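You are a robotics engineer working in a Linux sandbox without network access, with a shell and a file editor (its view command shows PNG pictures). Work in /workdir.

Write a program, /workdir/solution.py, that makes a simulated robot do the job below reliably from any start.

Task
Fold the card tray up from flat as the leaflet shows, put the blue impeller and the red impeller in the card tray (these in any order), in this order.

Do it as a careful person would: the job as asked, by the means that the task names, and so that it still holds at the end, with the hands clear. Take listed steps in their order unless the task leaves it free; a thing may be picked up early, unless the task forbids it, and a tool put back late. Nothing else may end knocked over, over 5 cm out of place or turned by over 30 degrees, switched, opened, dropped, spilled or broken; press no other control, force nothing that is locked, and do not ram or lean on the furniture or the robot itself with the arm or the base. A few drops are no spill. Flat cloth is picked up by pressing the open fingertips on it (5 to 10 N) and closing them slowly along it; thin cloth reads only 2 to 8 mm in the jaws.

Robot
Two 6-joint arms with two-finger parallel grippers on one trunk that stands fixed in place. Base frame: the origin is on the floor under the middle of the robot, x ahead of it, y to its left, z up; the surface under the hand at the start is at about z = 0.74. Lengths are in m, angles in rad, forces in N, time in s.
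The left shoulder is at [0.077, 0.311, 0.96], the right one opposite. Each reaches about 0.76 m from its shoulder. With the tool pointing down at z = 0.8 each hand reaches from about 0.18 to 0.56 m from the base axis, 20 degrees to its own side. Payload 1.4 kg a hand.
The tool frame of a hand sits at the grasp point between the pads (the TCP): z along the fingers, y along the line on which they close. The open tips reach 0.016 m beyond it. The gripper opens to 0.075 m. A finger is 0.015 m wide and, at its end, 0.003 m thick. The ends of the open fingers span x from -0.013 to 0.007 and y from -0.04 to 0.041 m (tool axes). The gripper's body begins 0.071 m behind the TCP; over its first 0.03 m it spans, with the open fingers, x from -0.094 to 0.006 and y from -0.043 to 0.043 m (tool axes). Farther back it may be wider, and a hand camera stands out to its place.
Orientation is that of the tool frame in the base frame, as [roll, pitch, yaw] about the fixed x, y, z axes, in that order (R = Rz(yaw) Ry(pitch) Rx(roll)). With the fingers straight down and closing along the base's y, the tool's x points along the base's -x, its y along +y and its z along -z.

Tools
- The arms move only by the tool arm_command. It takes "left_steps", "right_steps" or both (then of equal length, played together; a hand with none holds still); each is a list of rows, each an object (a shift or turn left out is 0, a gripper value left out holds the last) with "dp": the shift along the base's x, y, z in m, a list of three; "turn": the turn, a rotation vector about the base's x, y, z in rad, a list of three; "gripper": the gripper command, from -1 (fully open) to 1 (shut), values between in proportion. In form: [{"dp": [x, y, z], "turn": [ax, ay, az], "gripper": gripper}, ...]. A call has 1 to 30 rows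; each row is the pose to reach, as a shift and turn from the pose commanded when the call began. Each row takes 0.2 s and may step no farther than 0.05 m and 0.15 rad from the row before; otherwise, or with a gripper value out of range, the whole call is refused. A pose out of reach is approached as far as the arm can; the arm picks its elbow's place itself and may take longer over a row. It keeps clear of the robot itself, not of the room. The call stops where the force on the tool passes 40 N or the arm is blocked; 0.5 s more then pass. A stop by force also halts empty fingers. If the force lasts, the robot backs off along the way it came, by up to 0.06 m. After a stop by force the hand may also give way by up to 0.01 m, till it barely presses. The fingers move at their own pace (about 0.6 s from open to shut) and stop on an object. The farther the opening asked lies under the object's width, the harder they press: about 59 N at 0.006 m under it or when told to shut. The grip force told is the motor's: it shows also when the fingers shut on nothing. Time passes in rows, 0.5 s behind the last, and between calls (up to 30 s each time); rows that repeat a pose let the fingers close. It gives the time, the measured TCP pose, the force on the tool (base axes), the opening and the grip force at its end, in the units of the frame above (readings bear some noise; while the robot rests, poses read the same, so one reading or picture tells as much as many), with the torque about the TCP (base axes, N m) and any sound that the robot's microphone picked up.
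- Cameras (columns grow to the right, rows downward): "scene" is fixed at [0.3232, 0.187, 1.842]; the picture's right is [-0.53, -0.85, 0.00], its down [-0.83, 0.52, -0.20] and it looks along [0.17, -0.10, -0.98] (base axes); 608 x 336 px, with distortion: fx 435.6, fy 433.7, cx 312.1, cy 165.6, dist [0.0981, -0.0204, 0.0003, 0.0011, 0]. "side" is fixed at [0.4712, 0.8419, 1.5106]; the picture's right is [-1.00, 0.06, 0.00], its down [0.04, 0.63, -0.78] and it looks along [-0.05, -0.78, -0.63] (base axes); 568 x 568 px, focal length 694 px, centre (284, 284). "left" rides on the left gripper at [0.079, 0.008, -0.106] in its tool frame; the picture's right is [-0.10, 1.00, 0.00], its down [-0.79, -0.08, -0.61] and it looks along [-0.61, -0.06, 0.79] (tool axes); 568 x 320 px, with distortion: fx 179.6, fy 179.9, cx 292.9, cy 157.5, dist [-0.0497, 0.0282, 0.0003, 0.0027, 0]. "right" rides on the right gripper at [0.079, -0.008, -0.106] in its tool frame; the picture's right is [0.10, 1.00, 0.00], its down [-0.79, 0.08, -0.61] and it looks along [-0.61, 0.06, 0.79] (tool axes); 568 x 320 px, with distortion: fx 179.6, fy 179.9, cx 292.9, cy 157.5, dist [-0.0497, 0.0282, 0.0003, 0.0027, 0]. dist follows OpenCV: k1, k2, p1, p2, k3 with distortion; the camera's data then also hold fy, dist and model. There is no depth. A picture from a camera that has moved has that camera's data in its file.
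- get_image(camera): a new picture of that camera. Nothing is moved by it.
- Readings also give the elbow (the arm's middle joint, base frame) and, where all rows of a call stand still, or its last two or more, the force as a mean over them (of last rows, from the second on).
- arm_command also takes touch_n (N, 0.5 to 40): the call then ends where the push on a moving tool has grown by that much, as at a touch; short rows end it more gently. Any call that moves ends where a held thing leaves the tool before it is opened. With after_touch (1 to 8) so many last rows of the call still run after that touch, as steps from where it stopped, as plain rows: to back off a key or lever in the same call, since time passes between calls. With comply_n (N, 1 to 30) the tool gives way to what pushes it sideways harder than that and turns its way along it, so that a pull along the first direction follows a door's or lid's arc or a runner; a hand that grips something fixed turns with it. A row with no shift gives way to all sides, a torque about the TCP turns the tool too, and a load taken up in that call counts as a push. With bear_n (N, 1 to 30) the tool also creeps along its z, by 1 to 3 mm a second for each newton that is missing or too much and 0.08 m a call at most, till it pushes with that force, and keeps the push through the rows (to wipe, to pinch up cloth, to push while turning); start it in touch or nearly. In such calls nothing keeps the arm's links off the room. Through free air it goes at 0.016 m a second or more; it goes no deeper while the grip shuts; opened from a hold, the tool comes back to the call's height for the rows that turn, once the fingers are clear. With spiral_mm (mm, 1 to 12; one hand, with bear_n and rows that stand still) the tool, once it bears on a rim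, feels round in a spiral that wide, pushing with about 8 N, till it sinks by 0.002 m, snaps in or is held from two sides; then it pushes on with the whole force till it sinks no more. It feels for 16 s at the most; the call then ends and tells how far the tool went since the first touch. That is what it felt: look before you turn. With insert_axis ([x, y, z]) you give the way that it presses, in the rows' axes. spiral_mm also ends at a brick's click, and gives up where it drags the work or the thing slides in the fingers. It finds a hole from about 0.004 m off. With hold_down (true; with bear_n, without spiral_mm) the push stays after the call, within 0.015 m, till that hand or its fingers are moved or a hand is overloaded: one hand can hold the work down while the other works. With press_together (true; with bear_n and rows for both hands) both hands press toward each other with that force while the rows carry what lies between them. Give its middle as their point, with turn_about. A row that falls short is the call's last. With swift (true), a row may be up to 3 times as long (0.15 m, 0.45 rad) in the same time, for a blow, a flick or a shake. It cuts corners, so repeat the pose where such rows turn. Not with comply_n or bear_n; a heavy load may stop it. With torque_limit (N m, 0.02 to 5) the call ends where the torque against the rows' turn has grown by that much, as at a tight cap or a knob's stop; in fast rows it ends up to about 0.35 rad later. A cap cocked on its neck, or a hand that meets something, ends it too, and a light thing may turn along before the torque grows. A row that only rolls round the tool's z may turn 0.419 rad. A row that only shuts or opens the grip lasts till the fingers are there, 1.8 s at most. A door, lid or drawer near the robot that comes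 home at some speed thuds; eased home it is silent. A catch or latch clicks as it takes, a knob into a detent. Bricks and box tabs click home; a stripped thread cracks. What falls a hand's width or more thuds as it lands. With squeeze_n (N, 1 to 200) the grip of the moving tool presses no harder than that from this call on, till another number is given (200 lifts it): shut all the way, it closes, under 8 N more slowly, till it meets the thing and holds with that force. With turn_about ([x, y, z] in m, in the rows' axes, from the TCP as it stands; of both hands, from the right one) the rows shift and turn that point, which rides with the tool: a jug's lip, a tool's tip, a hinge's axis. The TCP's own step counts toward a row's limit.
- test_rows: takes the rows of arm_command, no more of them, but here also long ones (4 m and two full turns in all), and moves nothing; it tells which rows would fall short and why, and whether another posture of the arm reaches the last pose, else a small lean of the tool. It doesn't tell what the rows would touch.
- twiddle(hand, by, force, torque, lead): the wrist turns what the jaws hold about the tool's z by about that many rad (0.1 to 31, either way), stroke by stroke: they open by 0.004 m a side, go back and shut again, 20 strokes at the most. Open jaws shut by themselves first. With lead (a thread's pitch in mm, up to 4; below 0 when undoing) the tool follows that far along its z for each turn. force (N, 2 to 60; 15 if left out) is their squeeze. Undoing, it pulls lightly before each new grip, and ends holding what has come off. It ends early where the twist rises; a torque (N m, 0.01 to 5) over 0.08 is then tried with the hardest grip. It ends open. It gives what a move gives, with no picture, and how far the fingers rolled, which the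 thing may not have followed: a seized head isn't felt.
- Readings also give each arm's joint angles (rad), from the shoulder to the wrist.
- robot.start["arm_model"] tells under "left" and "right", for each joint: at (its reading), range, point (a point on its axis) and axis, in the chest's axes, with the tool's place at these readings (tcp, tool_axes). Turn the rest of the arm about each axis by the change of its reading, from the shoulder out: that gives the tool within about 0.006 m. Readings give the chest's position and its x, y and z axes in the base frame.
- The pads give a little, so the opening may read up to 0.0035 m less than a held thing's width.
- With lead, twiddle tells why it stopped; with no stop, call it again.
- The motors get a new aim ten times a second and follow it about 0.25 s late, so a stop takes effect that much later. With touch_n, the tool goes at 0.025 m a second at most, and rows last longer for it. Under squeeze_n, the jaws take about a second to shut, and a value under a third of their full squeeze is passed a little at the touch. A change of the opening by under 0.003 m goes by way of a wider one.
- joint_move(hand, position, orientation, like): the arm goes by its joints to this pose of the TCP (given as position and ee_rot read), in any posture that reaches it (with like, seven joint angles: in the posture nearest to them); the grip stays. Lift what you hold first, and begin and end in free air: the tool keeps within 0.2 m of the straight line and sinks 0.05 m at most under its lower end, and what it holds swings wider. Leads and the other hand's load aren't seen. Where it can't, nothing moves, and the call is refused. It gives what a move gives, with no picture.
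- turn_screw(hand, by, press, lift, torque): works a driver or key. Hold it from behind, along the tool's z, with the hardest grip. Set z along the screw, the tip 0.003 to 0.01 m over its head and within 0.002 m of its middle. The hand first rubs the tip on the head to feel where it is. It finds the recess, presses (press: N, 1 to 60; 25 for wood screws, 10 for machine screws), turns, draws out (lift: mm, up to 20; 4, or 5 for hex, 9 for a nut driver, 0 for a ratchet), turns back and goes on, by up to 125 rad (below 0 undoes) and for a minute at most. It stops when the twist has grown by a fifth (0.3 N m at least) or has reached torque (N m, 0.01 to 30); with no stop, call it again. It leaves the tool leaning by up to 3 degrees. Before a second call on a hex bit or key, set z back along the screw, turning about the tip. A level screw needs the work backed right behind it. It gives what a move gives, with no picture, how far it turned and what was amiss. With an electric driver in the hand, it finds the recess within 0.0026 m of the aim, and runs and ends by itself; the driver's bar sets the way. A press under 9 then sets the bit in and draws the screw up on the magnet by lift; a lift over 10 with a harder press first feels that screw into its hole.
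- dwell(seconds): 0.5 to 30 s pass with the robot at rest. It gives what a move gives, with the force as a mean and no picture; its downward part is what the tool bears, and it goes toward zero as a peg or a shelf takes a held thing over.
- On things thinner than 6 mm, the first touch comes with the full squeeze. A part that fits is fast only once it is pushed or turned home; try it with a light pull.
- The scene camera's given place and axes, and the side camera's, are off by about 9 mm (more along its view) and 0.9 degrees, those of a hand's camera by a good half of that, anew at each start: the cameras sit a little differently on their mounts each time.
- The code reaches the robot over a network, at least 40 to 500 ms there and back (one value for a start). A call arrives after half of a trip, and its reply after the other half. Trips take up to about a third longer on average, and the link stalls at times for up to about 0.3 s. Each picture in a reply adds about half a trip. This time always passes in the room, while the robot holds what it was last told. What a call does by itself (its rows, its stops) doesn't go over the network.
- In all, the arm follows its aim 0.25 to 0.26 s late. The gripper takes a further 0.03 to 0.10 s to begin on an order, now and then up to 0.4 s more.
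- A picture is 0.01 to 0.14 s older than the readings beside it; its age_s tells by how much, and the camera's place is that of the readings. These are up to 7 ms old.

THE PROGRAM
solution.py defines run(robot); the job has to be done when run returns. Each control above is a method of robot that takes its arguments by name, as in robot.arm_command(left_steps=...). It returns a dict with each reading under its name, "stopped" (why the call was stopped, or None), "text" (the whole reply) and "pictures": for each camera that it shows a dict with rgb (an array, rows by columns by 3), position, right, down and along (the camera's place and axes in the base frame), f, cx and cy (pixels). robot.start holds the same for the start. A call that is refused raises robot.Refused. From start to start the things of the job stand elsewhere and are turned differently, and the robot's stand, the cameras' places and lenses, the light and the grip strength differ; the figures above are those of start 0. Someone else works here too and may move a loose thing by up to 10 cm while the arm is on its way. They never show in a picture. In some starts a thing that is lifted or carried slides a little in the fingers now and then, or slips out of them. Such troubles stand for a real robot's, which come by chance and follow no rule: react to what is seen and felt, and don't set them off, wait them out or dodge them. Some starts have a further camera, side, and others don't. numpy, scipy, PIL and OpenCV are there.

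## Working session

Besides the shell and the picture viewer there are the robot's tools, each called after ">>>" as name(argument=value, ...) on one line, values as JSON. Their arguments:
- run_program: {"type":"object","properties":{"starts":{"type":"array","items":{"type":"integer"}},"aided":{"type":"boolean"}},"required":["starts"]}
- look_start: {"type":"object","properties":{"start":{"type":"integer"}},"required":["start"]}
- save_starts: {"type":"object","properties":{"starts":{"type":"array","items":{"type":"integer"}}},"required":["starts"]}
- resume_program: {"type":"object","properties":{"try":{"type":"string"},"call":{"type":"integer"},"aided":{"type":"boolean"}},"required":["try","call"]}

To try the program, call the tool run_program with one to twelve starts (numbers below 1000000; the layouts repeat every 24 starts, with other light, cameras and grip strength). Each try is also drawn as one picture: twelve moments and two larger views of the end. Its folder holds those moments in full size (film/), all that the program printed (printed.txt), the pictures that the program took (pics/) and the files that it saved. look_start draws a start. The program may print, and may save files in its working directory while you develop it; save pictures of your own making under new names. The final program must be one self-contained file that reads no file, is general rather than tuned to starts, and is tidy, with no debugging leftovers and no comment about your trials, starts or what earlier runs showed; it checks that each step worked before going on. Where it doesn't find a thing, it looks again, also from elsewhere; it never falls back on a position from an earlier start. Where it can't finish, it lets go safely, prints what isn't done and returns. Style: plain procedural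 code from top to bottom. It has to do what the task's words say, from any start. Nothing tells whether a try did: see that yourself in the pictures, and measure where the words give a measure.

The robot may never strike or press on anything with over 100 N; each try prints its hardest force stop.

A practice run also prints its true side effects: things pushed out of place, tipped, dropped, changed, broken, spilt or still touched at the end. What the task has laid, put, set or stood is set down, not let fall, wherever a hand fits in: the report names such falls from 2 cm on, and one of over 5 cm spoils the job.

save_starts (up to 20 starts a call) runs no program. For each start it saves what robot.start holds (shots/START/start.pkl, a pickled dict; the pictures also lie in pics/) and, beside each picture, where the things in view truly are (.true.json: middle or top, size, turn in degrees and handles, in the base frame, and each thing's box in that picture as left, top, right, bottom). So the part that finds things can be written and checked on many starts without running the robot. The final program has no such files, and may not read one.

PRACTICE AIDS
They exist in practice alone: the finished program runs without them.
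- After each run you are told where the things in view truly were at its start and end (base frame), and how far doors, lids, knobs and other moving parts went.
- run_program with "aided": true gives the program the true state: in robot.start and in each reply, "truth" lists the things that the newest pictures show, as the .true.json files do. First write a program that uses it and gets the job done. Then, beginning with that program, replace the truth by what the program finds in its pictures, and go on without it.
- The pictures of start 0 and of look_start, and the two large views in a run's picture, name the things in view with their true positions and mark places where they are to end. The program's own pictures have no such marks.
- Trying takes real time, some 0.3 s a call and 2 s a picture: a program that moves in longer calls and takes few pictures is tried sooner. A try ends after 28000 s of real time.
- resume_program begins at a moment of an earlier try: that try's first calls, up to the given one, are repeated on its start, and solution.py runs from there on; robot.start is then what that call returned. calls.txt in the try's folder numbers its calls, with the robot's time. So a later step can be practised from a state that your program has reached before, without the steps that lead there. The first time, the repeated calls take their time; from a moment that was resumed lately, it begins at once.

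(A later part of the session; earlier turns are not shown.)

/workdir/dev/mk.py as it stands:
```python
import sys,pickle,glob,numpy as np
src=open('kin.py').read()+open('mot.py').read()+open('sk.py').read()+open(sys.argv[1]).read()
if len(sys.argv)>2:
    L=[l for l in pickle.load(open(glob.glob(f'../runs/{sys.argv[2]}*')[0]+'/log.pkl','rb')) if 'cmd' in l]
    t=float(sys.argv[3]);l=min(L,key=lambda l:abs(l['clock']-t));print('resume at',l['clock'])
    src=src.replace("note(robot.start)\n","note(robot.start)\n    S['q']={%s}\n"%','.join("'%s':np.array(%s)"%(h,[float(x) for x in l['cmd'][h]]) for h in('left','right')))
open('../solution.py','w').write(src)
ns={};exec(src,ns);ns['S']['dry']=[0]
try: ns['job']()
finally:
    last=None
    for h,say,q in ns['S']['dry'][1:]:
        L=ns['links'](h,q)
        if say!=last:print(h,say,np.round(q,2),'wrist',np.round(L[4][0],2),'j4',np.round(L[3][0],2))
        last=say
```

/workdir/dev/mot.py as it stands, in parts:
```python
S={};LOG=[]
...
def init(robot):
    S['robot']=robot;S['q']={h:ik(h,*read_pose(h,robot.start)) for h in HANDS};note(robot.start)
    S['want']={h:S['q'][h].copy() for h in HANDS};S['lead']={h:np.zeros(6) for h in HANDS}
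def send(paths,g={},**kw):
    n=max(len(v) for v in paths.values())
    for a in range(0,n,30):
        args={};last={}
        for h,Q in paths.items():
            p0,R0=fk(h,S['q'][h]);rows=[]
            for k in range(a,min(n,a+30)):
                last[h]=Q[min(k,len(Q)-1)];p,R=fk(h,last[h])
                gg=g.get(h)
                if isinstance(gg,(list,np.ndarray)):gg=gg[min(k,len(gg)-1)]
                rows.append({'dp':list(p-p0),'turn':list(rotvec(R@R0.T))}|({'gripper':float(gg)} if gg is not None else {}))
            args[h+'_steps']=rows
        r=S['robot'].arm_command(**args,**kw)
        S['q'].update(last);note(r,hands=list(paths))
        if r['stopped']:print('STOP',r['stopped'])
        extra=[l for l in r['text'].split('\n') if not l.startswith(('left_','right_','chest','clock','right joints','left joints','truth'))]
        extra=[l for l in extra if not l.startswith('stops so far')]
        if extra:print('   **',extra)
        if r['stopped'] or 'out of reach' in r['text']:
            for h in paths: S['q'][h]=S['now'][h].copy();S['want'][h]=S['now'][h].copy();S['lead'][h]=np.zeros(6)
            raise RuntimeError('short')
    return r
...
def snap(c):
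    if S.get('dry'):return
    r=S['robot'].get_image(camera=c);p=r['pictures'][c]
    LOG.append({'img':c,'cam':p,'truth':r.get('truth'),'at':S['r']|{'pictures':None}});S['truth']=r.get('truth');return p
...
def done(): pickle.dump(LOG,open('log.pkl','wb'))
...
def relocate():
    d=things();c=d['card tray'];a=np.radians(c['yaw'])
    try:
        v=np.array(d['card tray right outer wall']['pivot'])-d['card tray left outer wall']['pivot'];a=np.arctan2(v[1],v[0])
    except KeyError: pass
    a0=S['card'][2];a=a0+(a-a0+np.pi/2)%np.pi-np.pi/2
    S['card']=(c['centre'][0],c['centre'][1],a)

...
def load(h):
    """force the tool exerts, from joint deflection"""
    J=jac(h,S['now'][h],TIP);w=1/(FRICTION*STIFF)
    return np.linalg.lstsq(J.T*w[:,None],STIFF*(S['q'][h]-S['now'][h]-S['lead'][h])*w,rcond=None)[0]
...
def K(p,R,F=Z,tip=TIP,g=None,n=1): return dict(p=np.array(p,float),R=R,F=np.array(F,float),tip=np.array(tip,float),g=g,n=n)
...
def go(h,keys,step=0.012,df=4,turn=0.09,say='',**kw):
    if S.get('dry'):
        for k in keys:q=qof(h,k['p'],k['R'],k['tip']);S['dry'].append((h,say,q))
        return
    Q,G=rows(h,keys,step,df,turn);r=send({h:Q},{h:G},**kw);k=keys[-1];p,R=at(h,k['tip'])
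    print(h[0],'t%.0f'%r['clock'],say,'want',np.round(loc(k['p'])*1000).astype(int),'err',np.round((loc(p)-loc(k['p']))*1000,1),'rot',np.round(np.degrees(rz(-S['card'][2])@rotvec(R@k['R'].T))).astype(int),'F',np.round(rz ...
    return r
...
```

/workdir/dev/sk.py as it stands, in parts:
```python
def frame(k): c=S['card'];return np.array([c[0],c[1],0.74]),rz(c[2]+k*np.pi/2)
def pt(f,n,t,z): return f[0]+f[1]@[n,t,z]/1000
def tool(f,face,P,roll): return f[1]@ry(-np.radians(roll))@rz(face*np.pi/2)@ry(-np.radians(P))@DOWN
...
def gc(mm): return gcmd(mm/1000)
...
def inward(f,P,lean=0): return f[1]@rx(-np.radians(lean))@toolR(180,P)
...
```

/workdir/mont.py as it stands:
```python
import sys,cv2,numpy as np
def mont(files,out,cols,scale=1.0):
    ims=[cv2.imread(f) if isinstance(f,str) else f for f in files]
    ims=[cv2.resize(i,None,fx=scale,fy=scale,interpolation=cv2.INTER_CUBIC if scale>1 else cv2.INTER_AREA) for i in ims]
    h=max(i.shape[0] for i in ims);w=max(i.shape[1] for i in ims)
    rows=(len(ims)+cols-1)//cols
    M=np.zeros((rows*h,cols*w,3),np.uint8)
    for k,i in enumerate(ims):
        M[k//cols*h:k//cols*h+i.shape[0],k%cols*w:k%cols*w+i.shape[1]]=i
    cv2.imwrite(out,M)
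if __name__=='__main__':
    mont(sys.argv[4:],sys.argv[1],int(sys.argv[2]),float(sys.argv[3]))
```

>>> resume_program(try="031_start16", call=108, aided=true)

```text
start 16: the program ran to its end; ended at 259 s after 8 calls; force stops 0; side effects: sample tray back is still touched; picture: runs/032_start16/film.png
truly, at the start (base frame, m): card tray middle [0.452, 0.013, 0.741], turned 90.0 degrees; blue impeller middle [0.731, -0.324, 0.763], turned 85.0 degrees; card tray inside top [0.448, 0.013, 0.743], turned 90.0 degrees; red impeller middle [0.301, 0.288, 0.763], turned 134.0 degrees; card tray right back ear middle [0.362, 0.135, 0.741], turned to 0.0 degrees (shut 90.0, open 0.0); card tray right wall top middle [0.451, 0.173, 0.741], turned to 0.0 degrees (shut 90.0, open 0.0); card tray right outer wall middle [0.451, 0.141, 0.741], turned to 0.0 degrees (shut 90.0, open 0.0); card tray right inner wall middle [0.45, 0.205, 0.741], turned to 0.0 degrees (shut 90.0, open 0.0); card tray back wall middle [0.361, 0.013, 0.741], turned to 0.0 degrees (shut 90.0, open 0.0); card tray right front ear middle [0.54, 0.136, 0.741], turned to 0.0 degrees (shut 90.0, open 0.0); new disc middle [0.46, 0.39, 0.748], turned -82.0 degrees; card tray left back ear middle [0.363, -0.11, 0.741], turned to 0.0 degrees (shut 90.0, open 0.0); card tray front wall middle [0.542, 0.014, 0.741], turned to 0.0 degrees (shut 90.0, open 0.0); card tray left outer wall middle [0.453, -0.114, 0.741], turned to 0.0 degrees (shut 90.0, open 0.0); card tray left wall top middle [0.453, -0.147, 0.741], turned to 0.0 degrees (shut 90.0, open 0.0); card tray left inner wall middle [0.453, -0.178, 0.741], turned to 0.0 degrees (shut 90.0, open 0.0)
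truly, at the end (base frame, m): card tray middle [0.411, -0.014, 0.742], turned 80.0 degrees; blue impeller middle [0.731, -0.324, 0.763], turned 85.0 degrees; card tray inside top [0.407, -0.013, 0.743], turned 80.0 degrees; red impeller middle [0.301, 0.288, 0.763], turned 134.0 degrees; card tray right back ear middle [0.372, 0.117, 0.769], turned to -0.1 degrees (shut 90.0, open 0.0); card tray left wall top middle [0.394, -0.108, 0.8], turned to 76.7 degrees (shut 90.0, open 0.0); card tray back wall middle [0.349, -0.003, 0.771], turned to 87.8 degrees (shut 90.0, open 0.0); card tray left inner wall middle [0.394, -0.104, 0.773], turned to 102.4 degrees (shut 90.0, open 0.0); card tray left outer wall middle [0.393, -0.111, 0.771], turned to 89.6 degrees (shut 90.0, open 0.0); card tray left back ear middle [0.359, -0.101, 0.77], turned to 89.5 degrees (shut 90.0, open 0.0); card tray left front ear middle [0.429, -0.114, 0.771], turned to 89.5 degrees (shut 90.0, open 0.0); card tray right outer wall middle [0.434, 0.111, 0.742], turned to 0.6 degrees (shut 90.0, open 0.0); card tray right wall top middle [0.44, 0.143, 0.742], turned to -0.1 degrees (shut 90.0, open 0.0); card tray right inner wall middle [0.446, 0.174, 0.742], turned to -0.1 degrees (shut 90.0, open 0.0); card tray front wall middle [0.473, -0.026, 0.771], turned to 86.0 degrees (shut 90.0, open 0.0); card tray right front ear middle [0.508, 0.089, 0.768], turned to -28.9 degrees (shut 90.0, open 0.0)
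truly, parts that move: card tray right back ear turns from 90 (shut) to 0 (open) degrees: 0 at the start, -0.1 to 0 on the way, -0.1 at the end; card tray right wall top turns from 90 (shut) to 0 (open) degrees: 0 at the start, -0.1 to 0 on the way, -0.1 at the end; card tray right outer wall turns from 90 (shut) to 0 (open) degrees: 0 at the start, 0 to 0.6 on the way, 0.6 at the end; card tray right inner wall turns from 90 (shut) to 0 (open) degrees: 0 at the start, -0.1 to 0 on the way, -0.1 at the end; card tray back wall turns from 90 (shut) to 0 (open) degrees: 0 at the start, 0 to 88 on the way, 87.8 at the end; card tray right front ear turns from 90 (shut) to 0 (open) degrees: 0 at the start, -29 to 0 on the way, -28.9 at the end; card tray left back ear turns from 90 (shut) to 0 (open) degrees: 0 at the start, 0 to 153.8 on the way, 89.5 at the end; card tray front wall turns from 90 (shut) to 0 (open) degrees: 0 at the start, 0 to 89.4 on the way, 86 at the end
r t249 down want [-76   0  24] err [-0.2  1.3  0. ] rot [0 0 0] F [0 0 0] gap 23.2/7 F=86 B=88 lf=90 lb=90 rf=-29 Lo=90 Lt=99 Li=60 Ro=1 @[0 0 1] 80 0
r t251 pinch20 want [-90   0  22] err [3.5 0.1 3. ] rot [ 0 -1  0] F [-1  0  0] gap 19.1/18 F=86 B=88 lf=89 lb=90 rf=-29 Lo=89 Lt=87 Li=78 Ro=1 @[0 0 1] 80 0
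r t252 pinch40 want [-90   0  22] err [-1.3  0.7  2.6] rot [0 0 1] F [ 0  0 -2] gap 8.7/36 F=86 B=88 lf=90 lb=90 rf=-29 Lo=90 Lt=73 Li=108 Ro=1 @[0 0 2] 80 0
r t254 pinch200 want [-90   0  22] err [-1.7  0.6  2.7] rot [0 0 1] F [ 0  0 -2] gap 8.7/36 F=86 B=88 lf=90 lb=90 rf=-29 Lo=90 Lt=73 Li=108 Ro=1 @[0 0 2] 80 0
r t256 open want [-80   0  22] err [-1.6  0.6  2.8] rot [0 0 1] F [ 0  0 -2] gap 29.6/0 F=86 B=88 lf=90 lb=90 rf=-29 Lo=90 Lt=76 Li=103 Ro=1 @[0 0 2] 80 0
r t258 off want [-80   0 100] err [-1.6  1.3  0.4] rot [1 0 0] F [ 0  0 -1] gap 29.6/0 F=86 B=88 lf=90 lb=90 rf=-29 Lo=90 Lt=77 Li=102 Ro=1 @[0 0 2] 80 0
```

```bash
cd /workdir; python3 - <<'E'
import pickle
L=pickle.load(open('runs/032_start16/log.pkl','rb'))
for l in L:
    if 'cmd' in l: print([ (k,l[k]) for k in l if not k.startswith(('left_','right_','truth','cmd','chest'))])
t=[l for l in L if 'cmd' in l][-1]['truth']
for x in t:
    if 'left' in x['name'] or x['name'] in('card tray',): print({k:v for k,v in x.items() if k!='box'})
E
ls runs/032_start16 runs/032_start16/*/
```

```text
[('stopped', None), ('clock', 247.5), ("right joints allow a turn about the tool's z of", [1.396, -2.793]), ('arm_model', {'left': {'at': [0.46775, 0.14783, 0.0, 1.59226, 1.39487, 1.56364, 0.4674], 'range': [[-2.58309, 3.01942], [-1.53589, 2.05949], [0.0, 0.0], [0.03491, 3.05433], [-1.53589, 1.53589], [0.03491, 3.10669], [-2.05949, 2.05949]], 'point': [[0.06, 0.3, -0.0409], [0.0778, 0.291, 0.0], [0.0778, 0.291, 0.0], [0.1125, 0.2734, 0.2611], [0.3371, 0.16, 0.279], [0.3728, 0.142, 0.2053], [0.3377, 0.1595, 0.1697]], 'axis': [[0.0, 0.0, -1.0], [0.4508, 0.8926, 0.0], [0.0, 0.0, 0.0], [0.4508, 0.8926, 0.0], [0.4508, 0.8926, 0.0], [0.8926, -0.4508, 0.0068], [-0.0028, 0.0095, 1.0]], 'slides': [False, False, False, False, False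, False, False], 'tcp': [0.294, 0.1582, 0.0386], 'tool_axes': [[-1.0, 0.0004, -0.0028], [0.0004, 1.0, -0.0095], [0.0028, -0.0095, -1.0]]}, 'right': {'at': [-0.57229, 0.08674, 0.0, 1.58773, 1.4584, 1.57795, -0.56915], 'range': [[-2.58309, 3.01942], [-1.53589, 2.05949], [0.0, 0.0], [0.03491, 3.05433], [-1.53589, 1.53589], [0.03491, 3.10669], [-2.05949, 2.05949]], 'point': [[0.06, -0.3, -0.0409], [0.0768, -0.3108, 0.0], [0.0768, -0.3108, 0.0], [0.0961, -0.3232, 0.263], [0.3062, -0.4585, 0.2973], [0.3399, -0.4803, 0.2237], [0.3068, -0.4593, 0.188]], 'axis': [[0.0, 0.0, 1.0], [0.5415, 0.8407, 0.0], [0.0, 0.0, 0.0], [0.5415, 0.8407, 0.0], [0.5415, 0.8407, 0.0], [-0.8407, 0.5415, -0.0087], [0.0035, -0.0108, -0.9999]], 'slides': [False, False, False, False, False, False, False], 'tcp': [0.2633, -0.4606, 0.0569], 'tool_axes': [[-1.0, 0.003, -0.0035], [0.0031, 0.9999, -0.0108], [0.0035, -0.0108, -0.9999]]}})]
[('stopped', None), ('clock', 248.8), ("right joints allow a turn about the tool's z of", [1.396, -2.793]), ('hands', ['right'])]
[('stopped', None), ('clock', 250.6), ("right joints allow a turn about the tool's z of", [1.396, -2.793]), ('hands', ['right'])]
[('stopped', None), ('clock', 252.5), ("right joints allow a turn about the tool's z of", [1.396, -2.793]), ('hands', ['right'])]
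[('stopped', None), ('clock', 254.3), ("right joints allow a turn about the tool's z of", [1.396, -2.793]), ('hands', ['right'])]
[('stopped', None), ('clock', 256.2), ("right joints allow a turn about the tool's z of", [1.396, -2.793]), ('hands', ['right'])]
[('stopped', None), ('clock', 258.2), ("right joints allow a turn about the tool's z of", [1.396, -2.793]), ('hands', ['right'])]
{'name': 'card tray', 'centre': [0.411, -0.014, 0.742], 'size': [0.196, 0.123, 0.003], 'yaw': 80.0, 'tilt': 0, 'foot_top_z': [0.74, 0.743]}
{'name': 'card tray left wall top', 'centre': [0.394, -0.108, 0.8], 'moves': 'turns', 'axis': [-0.98, 0.18, 0.0], 'pivot': [0.393, -0.111, 0.8], 'now': 76.6, 'shut_open': [90.0, 0.0]}
{'name': 'card tray left inner wall', 'centre': [0.394, -0.104, 0.773], 'handles': [[0.394, -0.104, 0.752]], 'moves': 'turns', 'axis': [-0.98, 0.18, 0.0], 'pivot': [0.394, -0.105, 0.801], 'now': 102.5, 'shut_open': [90.0, 0.0]}
{'name': 'card tray left outer wall', 'centre': [0.393, -0.111, 0.771], 'moves': 'turns', 'axis': [-0.98, 0.18, 0.0], 'pivot': [0.393, -0.111, 0.742], 'now': 89.6, 'shut_open': [90.0, 0.0]}
{'name': 'card tray left back ear', 'centre': [0.359, -0.101, 0.77], 'handles': [[0.381, -0.105, 0.767]], 'moves': 'turns', 'axis': [-0.04, 0.01, 1.0], 'pivot': [0.332, -0.096, 0.771], 'now': 89.5, 'shut_open': [90.0, 0.0]}
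{'name': 'card tray left front ear', 'centre': [0.429, -0.114, 0.771], 'handles': [[0.407, -0.11, 0.769]], 'moves': 'turns', 'axis': [-0.07, 0.01, -1.0], 'pivot': [0.456, -0.119, 0.771], 'now': 89.5, 'shut_open': [90.0, 0.0]}
runs/032_start16:
calls.txt
film
film.png
log.pkl
pics
printed.txt
solution.py

runs/032_start16/film/:
00_195s.png
01_206s.png
02_206s.png
03_217s.png
04_217s.png
05_231s.png
06_231s.png
07_243s.png
08_243s.png
09_256s.png
10_256s.png
11_259s.png

runs/032_start16/pics/:
149_side.json
149_side.png
153_side.json
153_side.png
```

View /workdir/runs/032_start16/film.png

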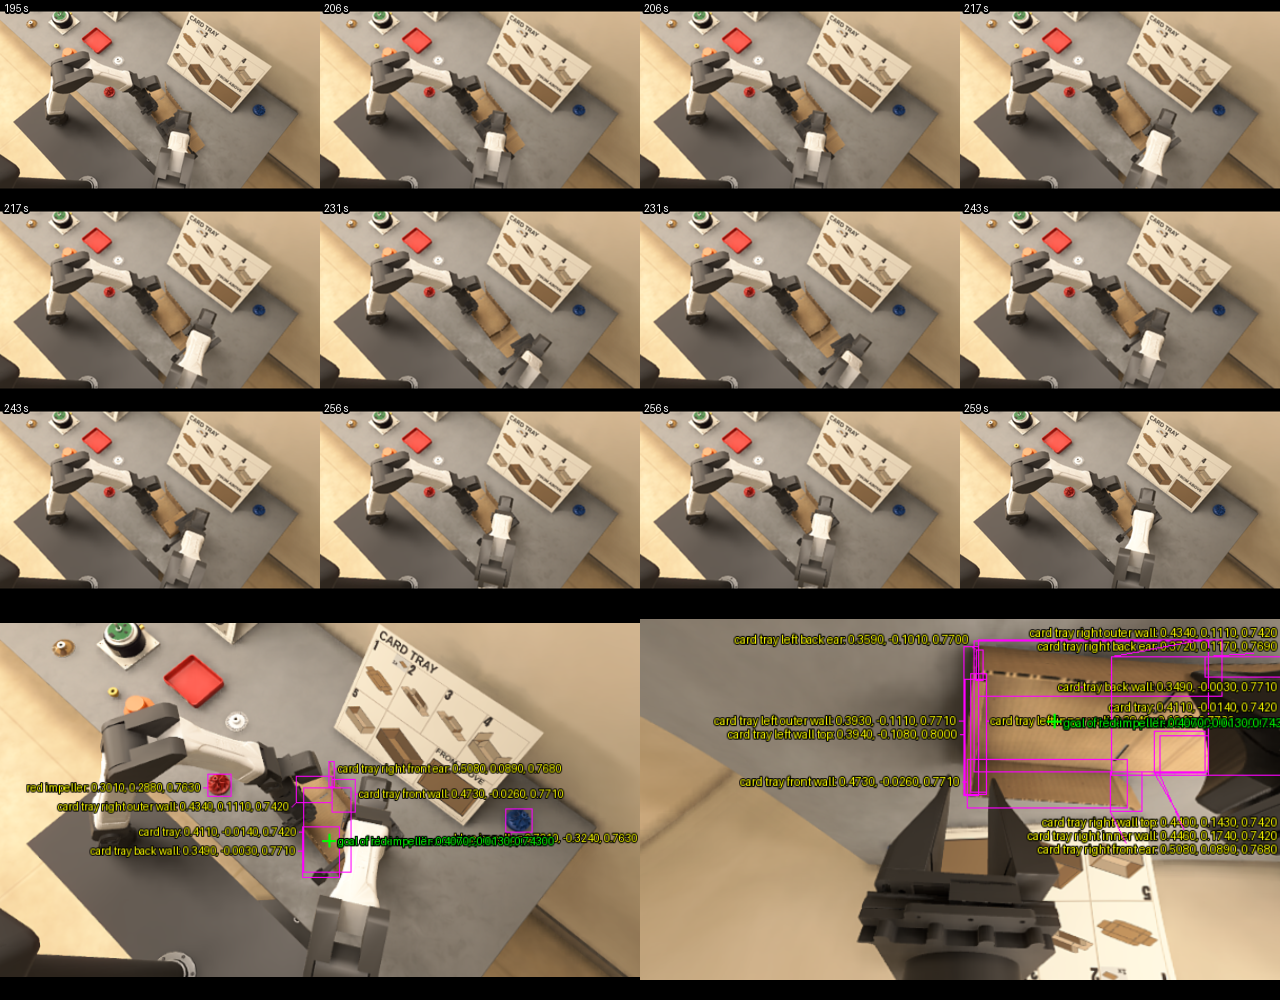

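```bash
cd /workdir/dev; cat > e15.py <<'E'
def reloc():
    if not S.get('dry'):relocate()
def job():
    S['card']=(0.41,-0.015,np.radians(79));reloc()
    S['g']={'right':gc(33),'left':1}
    h='right';k=2;face=1;P=15;t=0
    f=frame(k);R=lambda r:tool(f,face,P,r);tB=lambda g:np.array([-1,-face*g/2,16])/1000;tA=lambda g:np.array([-1,face*g/2,16])/1000
    def key(u,z,Fn=0,Fz=0,r=0,tip=tA(50),**kw): return K(pt(f,u,t,z),R(r),f[1]@[Fn,0,Fz],tip=tip,**kw)
    go(h,[key(76,24,0,0,tip=tA(24),g=gc(22),n=3)],say='down',squeeze_n=200)
    r=go(h,[key(90,22,0,0,tip=tA(10),g=1,n=6)],say='pinch200',squeeze_n=200)
    if r:print([l for l in r['text'].split('\n') if not l.startswith('truth')])
    go(h,[key(90,22,0,0,tip=tA(10)),key(80,22,0,0,tip=tA(30),g=gc(30),n=3)],say='open')
    go(h,[key(80,80,tip=tA(30))],say='off',step=0.02)
    R=inward(f,5)
    go(h,[K(pt(f,93,0,72),R,g=1),K(pt(f,93,0,62),R,n=3)],say='top',turn=0.14)
    for N in (6,12,18):
        r=go(h,[K(pt(f,93,0,62),R,[0,0,-N],n=3)],say='press')
    if r:print([l for l in r['text'].split('\n') if not l.startswith('truth')])
    go(h,[K(pt(f,93,0,64),R,n=2),K(pt(f,93,0,90),R)],say='off');snap('side')
def run(robot):
    init(robot)
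    try: job()
    finally: done()
E
python3 mk.py e15.py 031 247.6|tail -3
```

```text
right top [0.56 0.6  1.66 0.81 0.12 0.83] wrist [ 0.4  -0.09  1.  ] j4 [ 0.4  -0.09  1.07]
right press [0.56 0.61 1.68 0.78 0.12 0.83] wrist [ 0.4  -0.09  0.99] j4 [ 0.4  -0.09  1.06]
right off [0.56 0.61 1.67 0.79 0.12 0.83] wrist [ 0.4  -0.09  0.99] j4 [ 0.4  -0.09  1.06]
```

>>> resume_program(try="031_start16", call=108, aided=true)

```text
start 16: the program crashed; ended at 249 s after 1 calls; force stops 0; side effects: sample tray back is still touched; sample tray left side is still touched; sample tray left inner is still touched; picture: runs/033_start16/film.png
truly, at the start (base frame, m): card tray middle [0.452, 0.013, 0.741], turned 90.0 degrees; blue impeller middle [0.731, -0.324, 0.763], turned 85.0 degrees; card tray inside top [0.448, 0.013, 0.743], turned 90.0 degrees; red impeller middle [0.301, 0.288, 0.763], turned 134.0 degrees; card tray right back ear middle [0.362, 0.135, 0.741], turned to 0.0 degrees (shut 90.0, open 0.0); card tray right wall top middle [0.451, 0.173, 0.741], turned to 0.0 degrees (shut 90.0, open 0.0); card tray right outer wall middle [0.451, 0.141, 0.741], turned to 0.0 degrees (shut 90.0, open 0.0); card tray right inner wall middle [0.45, 0.205, 0.741], turned to 0.0 degrees (shut 90.0, open 0.0); card tray back wall middle [0.361, 0.013, 0.741], turned to 0.0 degrees (shut 90.0, open 0.0); card tray right front ear middle [0.54, 0.136, 0.741], turned to 0.0 degrees (shut 90.0, open 0.0); new disc middle [0.46, 0.39, 0.748], turned -82.0 degrees; card tray left back ear middle [0.363, -0.11, 0.741], turned to 0.0 degrees (shut 90.0, open 0.0); card tray front wall middle [0.542, 0.014, 0.741], turned to 0.0 degrees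 (shut 90.0, open 0.0); card tray left outer wall middle [0.453, -0.114, 0.741], turned to 0.0 degrees (shut 90.0, open 0.0); card tray left wall top middle [0.453, -0.147, 0.741], turned to 0.0 degrees (shut 90.0, open 0.0); card tray left inner wall middle [0.453, -0.178, 0.741], turned to 0.0 degrees (shut 90.0, open 0.0)
truly, at the end (base frame, m): card tray middle [0.411, -0.014, 0.742], turned 80.0 degrees; blue impeller middle [0.731, -0.324, 0.763], turned 85.0 degrees; card tray inside top [0.407, -0.013, 0.743], turned 80.0 degrees; red impeller middle [0.301, 0.288, 0.763], turned 134.0 degrees; card tray left inner wall middle [0.396, -0.096, 0.774], turned to 83.1 degrees (shut 90.0, open 0.0); card tray left outer wall middle [0.393, -0.111, 0.771], turned to 88.6 degrees (shut 90.0, open 0.0); card tray left wall top middle [0.394, -0.109, 0.8], turned to 79.4 degrees (shut 90.0, open 0.0); card tray left back ear middle [0.359, -0.101, 0.77], turned to 89.4 degrees (shut 90.0, open 0.0); card tray left front ear middle [0.43, -0.114, 0.771], turned to 89.4 degrees (shut 90.0, open 0.0); card tray right back ear middle [0.371, 0.118, 0.769], turned to -0.1 degrees (shut 90.0, open 0.0); card tray back wall middle [0.35, -0.003, 0.771], turned to 87.9 degrees (shut 90.0, open 0.0); card tray right outer wall middle [0.434, 0.112, 0.742], turned to 0.6 degrees (shut 90.0, open 0.0); card tray front wall middle [0.474, -0.025, 0.771], turned to 85.9 degrees (shut 90.0, open 0.0); card tray right wall top middle [0.44, 0.143, 0.742], turned to -0.1 degrees (shut 90.0, open 0.0); card tray right inner wall middle [0.445, 0.175, 0.742], turned to -0.1 degrees (shut 90.0, open 0.0); card tray right front ear middle [0.508, 0.089, 0.768], turned to -28.9 degrees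 (shut 90.0, open 0.0)
truly, parts that move: card tray right back ear turns from 90 (shut) to 0 (open) degrees: 0 at the start, -0.1 to 0 on the way, -0.1 at the end; card tray right wall top turns from 90 (shut) to 0 (open) degrees: 0 at the start, -0.1 to 0 on the way, -0.1 at the end; card tray right outer wall turns from 90 (shut) to 0 (open) degrees: 0 at the start, 0 to 0.6 on the way, 0.6 at the end; card tray right inner wall turns from 90 (shut) to 0 (open) degrees: 0 at the start, -0.1 to 0 on the way, -0.1 at the end; card tray back wall turns from 90 (shut) to 0 (open) degrees: 0 at the start, 0 to 87.9 on the way, 87.9 at the end; card tray right front ear turns from 90 (shut) to 0 (open) degrees: 0 at the start, -28.9 to 0 on the way, -28.9 at the end; card tray left back ear turns from 90 (shut) to 0 (open) degrees: 0 at the start, 0 to 90 on the way, 89.4 at the end; card tray front wall turns from 90 (shut) to 0 (open) degrees: 0 at the start, 0 to 85.9 on the way, 85.9 at the end
STOP stopped in row 3 (right hand): the held thing left the tool; the commanded pose is now the measured one
   ** ['stopped in row 3 (right hand): the held thing left the tool; the commanded pose is now the measured one']
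Traceback (most recent call last):
  File "solution.py", line 462, in run
    try: job()
         ~~~^^
  File "solution.py", line 449, in job
    go(h,[key(76,24,0,0,tip=tA(24),g=gc(22),n=3)],say='down',squeeze_n=200)
    ~~^^^^^^^^^^^^^^^^^^^^^^^^^^^^^^^^^^^^^^^^^^^^^^^^^^^^^^^^^^^^^^^^^^^^^
  File "solution.py", line 212, in go
    Q,G=rows(h,keys,step,df,turn);r=send({h:Q},{h:G},**kw);k=keys[-1];p,R=at(h,k['tip'])
                                    ~~~~^^^^^^^^^^^^^^^^^^
  File "solution.py", line 93, in send
    raise RuntimeError('short')
RuntimeError: short
```

```bash
cd /workdir/dev; python3 - <<'E'
s=open('mot.py').read()
s=s.replace("""        if r['stopped'] or 'out of reach' in r['text']:
""","""        if r['stopped'] and 'held thing' in r['stopped']:
            k=a+int(r['stopped'].split('row ')[1].split()[0])-1
            for h in paths:S['q'][h]=S['now'][h].copy()
            return send({h:Q[min(k,len(Q)-1):] for h,Q in paths.items()},{h:(v[min(k,len(v)-1):] if isinstance(v,list) else v) for h,v in g.items()},**kw)
        if r['stopped'] or 'out of reach' in r['text']:
""")
open('mot.py','w').write(s)
E
python3 mk.py e15.py 031 247.6|tail -1
```

```text
right off [0.56 0.61 1.67 0.79 0.12 0.83] wrist [ 0.4  -0.09  0.99] j4 [ 0.4  -0.09  1.06]
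```

>>> resume_program(try="031_start16", call=108, aided=true)

```text
start 16: the program ran to its end; ended at 265 s after 11 calls; force stops 0; side effects: sample tray back is still touched; picture: runs/034_start16/film.png
truly, at the start (base frame, m): card tray middle [0.452, 0.013, 0.741], turned 90.0 degrees; blue impeller middle [0.731, -0.324, 0.763], turned 85.0 degrees; card tray inside top [0.448, 0.013, 0.743], turned 90.0 degrees; red impeller middle [0.301, 0.288, 0.763], turned 134.0 degrees; card tray right back ear middle [0.362, 0.135, 0.741], turned to 0.0 degrees (shut 90.0, open 0.0); card tray right wall top middle [0.451, 0.173, 0.741], turned to 0.0 degrees (shut 90.0, open 0.0); card tray right outer wall middle [0.451, 0.141, 0.741], turned to 0.0 degrees (shut 90.0, open 0.0); card tray right inner wall middle [0.45, 0.205, 0.741], turned to 0.0 degrees (shut 90.0, open 0.0); card tray back wall middle [0.361, 0.013, 0.741], turned to 0.0 degrees (shut 90.0, open 0.0); card tray right front ear middle [0.54, 0.136, 0.741], turned to 0.0 degrees (shut 90.0, open 0.0); new disc middle [0.46, 0.39, 0.748], turned -82.0 degrees; card tray left back ear middle [0.363, -0.11, 0.741], turned to 0.0 degrees (shut 90.0, open 0.0); card tray front wall middle [0.542, 0.014, 0.741], turned to 0.0 degrees (shut 90.0, open 0.0); card tray left outer wall middle [0.453, -0.114, 0.741], turned to 0.0 degrees (shut 90.0, open 0.0); card tray left wall top middle [0.453, -0.147, 0.741], turned to 0.0 degrees (shut 90.0, open 0.0); card tray left inner wall middle [0.453, -0.178, 0.741], turned to 0.0 degrees (shut 90.0, open 0.0)
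truly, at the end (base frame, m): card tray middle [0.412, -0.013, 0.741], turned 80.0 degrees; blue impeller middle [0.731, -0.324, 0.763], turned 85.0 degrees; card tray inside top [0.408, -0.012, 0.743], turned 80.0 degrees; red impeller middle [0.301, 0.288, 0.763], turned 134.0 degrees; card tray left wall top middle [0.395, -0.107, 0.8], turned to 84.6 degrees (shut 90.0, open 0.0); card tray right back ear middle [0.373, 0.118, 0.769], turned to -0.1 degrees (shut 90.0, open 0.0); card tray left inner wall middle [0.396, -0.103, 0.772], turned to 94.7 degrees (shut 90.0, open 0.0); card tray left outer wall middle [0.394, -0.11, 0.771], turned to 89.5 degrees (shut 90.0, open 0.0); card tray back wall middle [0.351, -0.002, 0.771], turned to 87.8 degrees (shut 90.0, open 0.0); card tray right outer wall middle [0.435, 0.112, 0.742], turned to 0.6 degrees (shut 90.0, open 0.0); card tray right wall top middle [0.441, 0.144, 0.742], turned to -0.1 degrees (shut 90.0, open 0.0); card tray front wall middle [0.475, -0.025, 0.771], turned to 85.9 degrees (shut 90.0, open 0.0); card tray right inner wall middle [0.447, 0.175, 0.742], turned to -0.1 degrees (shut 90.0, open 0.0); card tray right front ear middle [0.509, 0.09, 0.768], turned to -28.9 degrees (shut 90.0, open 0.0); leaflet middle [0.723, -0.024, 0.873], turned -89.0 degrees; new disc middle [0.46, 0.39, 0.748], turned -82.0 degrees
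truly, parts that move: card tray right back ear turns from 90 (shut) to 0 (open) degrees: 0 at the start, -0.1 to 0 on the way, -0.1 at the end; card tray right wall top turns from 90 (shut) to 0 (open) degrees: 0 at the start, -0.1 to 0 on the way, -0.1 at the end; card tray right outer wall turns from 90 (shut) to 0 (open) degrees: 0 at the start, 0 to 0.6 on the way, 0.6 at the end; card tray right inner wall turns from 90 (shut) to 0 (open) degrees: 0 at the start, -0.1 to 0 on the way, -0.1 at the end; card tray back wall turns from 90 (shut) to 0 (open) degrees: 0 at the start, 0 to 88 on the way, 87.8 at the end; card tray right front ear turns from 90 (shut) to 0 (open) degrees: 0 at the start, -28.9 to 0 on the way, -28.9 at the end; card tray left back ear turns from 90 (shut) to 0 (open) degrees: 0 at the start, 0 to 90 on the way, 89.5 at the end; card tray front wall turns from 90 (shut) to 0 (open) degrees: 0 at the start, 0 to 85.9 on the way, 85.9 at the end
', 'right_position: [0.3885, -0.1048, 0.7809]', 'right_ee_rot: [3.094, 0.246, 2.981]', 'right_ft_force: [3.0, 2.5, 2.1]', 'right_wrist_torque: [-0.17, 0.39, 0.02]', 'right_finger_gap: 0.0084', 'right_finger_force: 52.2', 'right_joint angles: [0.517, 0.579, 0.0, 1.899, 0.44, 1.688, 0.658]', 'right_elbow: [0.2029, -0.2189, 1.181]', "right joints allow a turn about the tool's z of: [1.396, -2.793]", 'chest position: [0.0001, -0.0001, 0.96]', 'chest axes: [[1.0, 0.0, 0.0], [0.0, 1.0, 0.0], [0.0, 0.0, 1.0]]']
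r t254 open want [-80   0  22] err [ 0.1 -1.1  3.8] rot [-1  0  1] F [ 0  0 -1] gap 30.4/0 F=86 B=88 lf=90 lb=90 rf=-29 Lo=90 Lt=75 Li=104 Ro=1 @[ 1 -1  2] 80 0
r t255 off want [-80   0  80] err [-0.9 -0.6  1.1] rot [0 0 0] F [0 0 0] gap 30.4/0 F=86 B=88 lf=90 lb=90 rf=-29 Lo=90 Lt=76 Li=103 Ro=1 @[ 1 -1  2] 80 0
r t259 top want [-93   0  62] err [ 1.4 -0.1  0.4] rot [0 0 0] F [0 0 0] gap 0.0/35 F=86 B=88 lf=90 lb=90 rf=-29 Lo=90 Lt=79 Li=100 Ro=1 @[ 1 -1  1] 80 0
   ** ['heard: click, click']
r t260 press want [-93   0  62] err [ 1.8  0.4 -0.1] rot [0 0 0] F [ 0  0 -6] gap 0.0/35 F=86 B=88 lf=90 lb=90 rf=-29 Lo=90 Lt=81 Li=98 Ro=1 @[ 1 -1  2] 80 0
r t261 press want [-93   0  62] err [ 1.9  0.1 -0.4] rot [-1  0  0] F [  0   0 -11] gap 0.0/36 F=86 B=88 lf=90 lb=90 rf=-29 Lo=90 Lt=83 Li=96 Ro=1 @[ 1 -1  2] 80 0
r t262 press want [-93   0  62] err [ 1.4 -0.2 -0.9] rot [-1  0  0] F [  0   0 -17] gap 0.0/35 F=86 B=88 lf=90 lb=90 rf=-29 Lo=90 Lt=85 Li=95 Ro=1 @[ 1 -1  2] 80 0
['clock: 262.5', 'left_position: [0.3617, 0.0612, 0.7901]', 'left_ee_rot: [3.05, 0.546, 1.303]', 'left_ft_force: [0.1, 0.7, -0.1]', 'left_wrist_torque: [-0.05, 0.01, 0.05]', 'left_finger_gap: 0.002', 'left_finger_force: 52.1', 'left_joint angles: [0.56, 0.494, 0.0, 2.04, 0.337, 1.082, -1.185]', 'left_elbow: [0.183, 0.2229, 1.192]', 'right_position: [0.3928, -0.104, 0.8129]', 'right_ee_rot: [3.119, 0.141, -1.733]', 'right_ft_force: [-1.8, 0.0, 20.2]', 'right_wrist_torque: [0.05, -0.02, 0.01]', 'right_finger_gap: 0.0', 'right_finger_force: 34.8', 'right_joint angles: [0.565, 0.62, 0.0, 1.676, 0.768, 1.45, -0.841]', 'right_elbow: [0.2058, -0.2071, 1.1751]', "right joints allow a turn about the tool's z of: [2.967, -1.222]", 'chest position: [-0.0001, 0.0, 0.96]', 'chest axes: [[1.0, 0.0, 0.0003], [0.0, 1.0,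 -0.0001], [-0.0003, 0.0001, 1.0]]']
r t265 off want [-93   0  90] err [ 0.6  0.9 -0.5] rot [0 0 1] F [0 0 0] gap 0.0/36 F=86 B=88 lf=90 lb=90 rf=-29 Lo=90 Lt=85 Li=95 Ro=1 @[ 1 -1  1] 80 0
```

```bash
cd /workdir; cat dev/vis0.py dev/cal2.py; ls shots/0/pics; python3 mont.py v/a.png 4 0.8 $(for i in $(seq 0 23); do ls shots/$i/pics/*scene.png; done)
```

```text
from kin import *
from scipy.ndimage import map_coordinates
def camof(p):
    return dict(p=np.array(p['position'],float),R=Rot.from_matrix(np.array([p['right'],p['down'],p['along']]).T).as_matrix(),
        f=np.array([p['f'],p.get('fy',p['f'])]),c=np.array([p['cx'],p['cy']]),k=np.array(p.get('dist',[0]*5),float),rgb=p['rgb'])
def project(cam,P):
    d=(P-cam['p'])@cam['R'];z=np.maximum(d[...,2],1e-3);x=d[...,0]/z;y=d[...,1]/z;k=cam['k']
    r2=np.minimum(x*x+y*y,4);s=1+k[0]*r2+k[1]*r2**2+k[4]*r2**3
    return np.stack([x*s+2*k[2]*x*y+k[3]*(r2+2*x*x),y*s+k[2]*(r2+2*y*y)+2*k[3]*x*y],-1)*cam['f']+cam['c']
Q=np.array([[0,119.5],[94.9,119.5],[94.9,117.7],[127.5,115.2],[152.5,101],[152.5,66],[150,64],[150,62.7],[156.4,62.7],[156.4,59.3],[219,55.7],[219,43],[222.5,42],[222.5,22],[219,21],[219,0]])/1000
def outline(step=0.005):
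    P=[];N=[];I=[]
    for su in(1,-1):
        for sv in(1,-1):
            for i,(a,b) in enumerate(zip(Q,Q[1:])):
                L=np.linalg.norm(b-a)
                if L<0.015 or i==12:continue
                n=int(L/step);t=(b-a)/L
                for k in range(n):
                    P.append((a+(b-a)*(k+1)/(n+1))*[su,sv]);N.append(np.array([-t[1],t[0]])*[su,sv]);I.append(i)
    return np.array(P),np.array(N),np.array(I)
def chroma(rgb):
    f=cv2.GaussianBlur(rgb.astype(np.float32),(0,0),0.6)+4
    return (f[...,0]-f[...,2])/(f[...,0]+f[...,2]),f.mean(-1)
def moved(cam,x):
    return cam|{'p':cam['p']+x[:3],'R':Rot.from_rotvec(x[3:6]).as_matrix()@cam['R']}
def fit_cam(cam,card,mask=None,sig=(0.015,0.05),widths=(25,18,12,8,5,3,3)):
    C,G=chroma(cam['rgb']);P2,N2,I=outline();Rc=rz(card[2])
    P=np.c_[P2,0*I]@Rc.T+[card[0],card[1],0.743];N=np.c_[N2,0*I]@Rc.T
    facing=((cam['p']-P)*N).sum(1)>0;P[facing,2]=0.74
    T=np.cross(N,[0,0,1]);x=np.zeros(6);H,W=C.shape
    for w in widths:
        c=moved(cam,x);uv=project(c,P);t=project(c,P+T*1e-3)-uv;t/=np.linalg.norm(t,axis=1)[:,None]+1e-9
        n=np.c_[t[:,1],-t[:,0]];n*=np.sign(((project(c,P+N*1e-3)-uv)*n).sum(1))[:,None]
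        ok=(uv[:,0]>3)&(uv[:,0]<W-4)&(uv[:,1]>3)&(uv[:,1]<H-4)&((P-c['p'])@c['R'][:,2]>0.03)
        s=np.arange(-w-2,w+2.1,0.5);S=uv[:,None]+n[:,None]*s[None,:,None]
        prof=sum(map_coordinates(C,[S[...,1]+o*t[:,1:2],S[...,0]+o*t[:,0:1]],order=1,mode='nearest') for o in(-1,0,1))/3
        g=prof[:,:-4]-prof[:,4:];ss=s[2:-2]
        if mask is not None:
            g=g*(1-map_coordinates(mask,[S[...,1],S[...,0]],order=0,mode='nearest')[:,2:-2])
        k=np.clip(np.argmax(g*np.exp(-0.5*(ss/(1.2*w))**2),1),1,len(ss)-2);r=np.arange(len(k))
        a,b,cc=g[r,k-1],g[r,k],g[r,k+1];d=ss[k]+0.5*np.clip(0.5*(a-cc)/np.minimum(a-2*b+cc,-1e-6),-1,1)
        ok&=b>0.04;tgt=uv+n*d[:,None]
        for it in range(4):
            res=lambda x:((project(moved(cam,x),P[ok])-tgt[ok])*n[ok]).sum(1)
            e=res(x);J=np.stack([(res(x+1e-5*np.eye(6)[j])-e)/1e-5 for j in range(6)],1)
            wt=1/(1+(e/max(0.5,w/6))**2)/0.5**2/4
            pr=np.diag([1/sig[0]**2]*3+[1/sig[1]**2]*3);A=J.T@(J*wt[:,None])+pr
            x=x-np.linalg.solve(A,J.T@(wt*e)+pr@x)
    e=res(x)
    return x,np.linalg.inv(A),dict(uv=project(moved(cam,x),P),ok=ok,tgt=tgt,e=e,I=I[ok],facing=facing[ok],dist=np.linalg.norm(P-cam['p'],axis=1)[ok])
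def hand_mask(shape):
    m=np.zeros(shape[:2],np.uint8)
    cv2.fillPoly(m,[np.array([[278,130],[294,130],[340,200],[395,230],[395,320],[190,320],[190,220],[228,205]])],1);return m
from vis0 import *
from scipy.optimize import least_squares
import sys
F=pickle.load(open(sys.argv[1]+'/fit.pkl','rb'))
MASS=[(1,[0,0,0.13],1.47),(2,[0.12,0,0.055],0.98),(3,[0,0,-0.05],0.47),(4,[0,0,-0.01],0.4),(5,[0,0,-0.07],0.7)]
AX=[2,1,1,1,0,2]
def grav(h,q):
    L=links(h,q);t=np.zeros(6)
    for j in range(6):
        for k,c,m in MASS:
            if k>=j: t[j]+=L[j][1][:,AX[j]]@np.cross(L[k][0]+L[k][1]@c-L[j][0],[0,0,-9.81*m])
    return t
for h in HANDS:
    D=[f for f in F if f['h']==h]
    for d in D:
        p,R=fk(h,d['q']);d['mp']=R.T@(d['cam']['p']-p);d['mR']=R.T@d['cam']['R'];d['g']=grav(h,d['q']);d['W']=np.linalg.cholesky(np.linalg.inv(d['cov']*0.3+np.diag([0.0003**2]*3+[0.001**2]*3))).T
    for mode in range(3):
        def raw(z):
            out=[]
            for d in D:
                q=d['q']+z[:6]+(z[12:18]*d['g'] if mode>0 else 0)+(z[18:24]*np.tanh(d['g']/0.1) if mode>1 else 0)
                p,R=fk(h,q);cp=p+R@(d['mp']+z[6:9]);cR=R@Rot.from_rotvec(z[9:12]).as_matrix()@d['mR']
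                c=moved(d['cam'],d['x']);out.append(np.r_[cp-c['p']+z[24:27],rotvec(cR@c['R'].T)])
            return np.array(out)
        def res(z): return np.r_[np.concatenate([d['W']@o for d,o in zip(D,raw(z))]),z[:24]/0.05,z[24:]/0.0005]
        s=least_squares(res,np.zeros(27),loss='soft_l1');z=s.x
        print(h,mode,'cost',round(s.cost,1),'off deg',np.round(np.degrees(z[:6]),2),'mount',np.round(z[6:9]*1000,1),np.round(np.degrees(z[9:12]),2),'sag mrad/Nm',np.round(z[12:18]*1000,1),'bl',np.round(np.degrees(z[18:24]),2),np.round(z[24:]*1000,1))
        r=raw(z);print('   rms',np.round(np.median(abs(r),0)*1480,1))
        if mode==1:
            for d,o in zip(D,r):print('     ',np.round(o*1000,1),np.round(d['g'],2),np.round(d['q'],2))
000_left.json
000_left.png
000_left.true.json
000_right.json
000_right.png
000_right.true.json
000_scene.json
000_scene.png
000_scene.true.json
000_side.json
000_side.png
000_side.true.json
```

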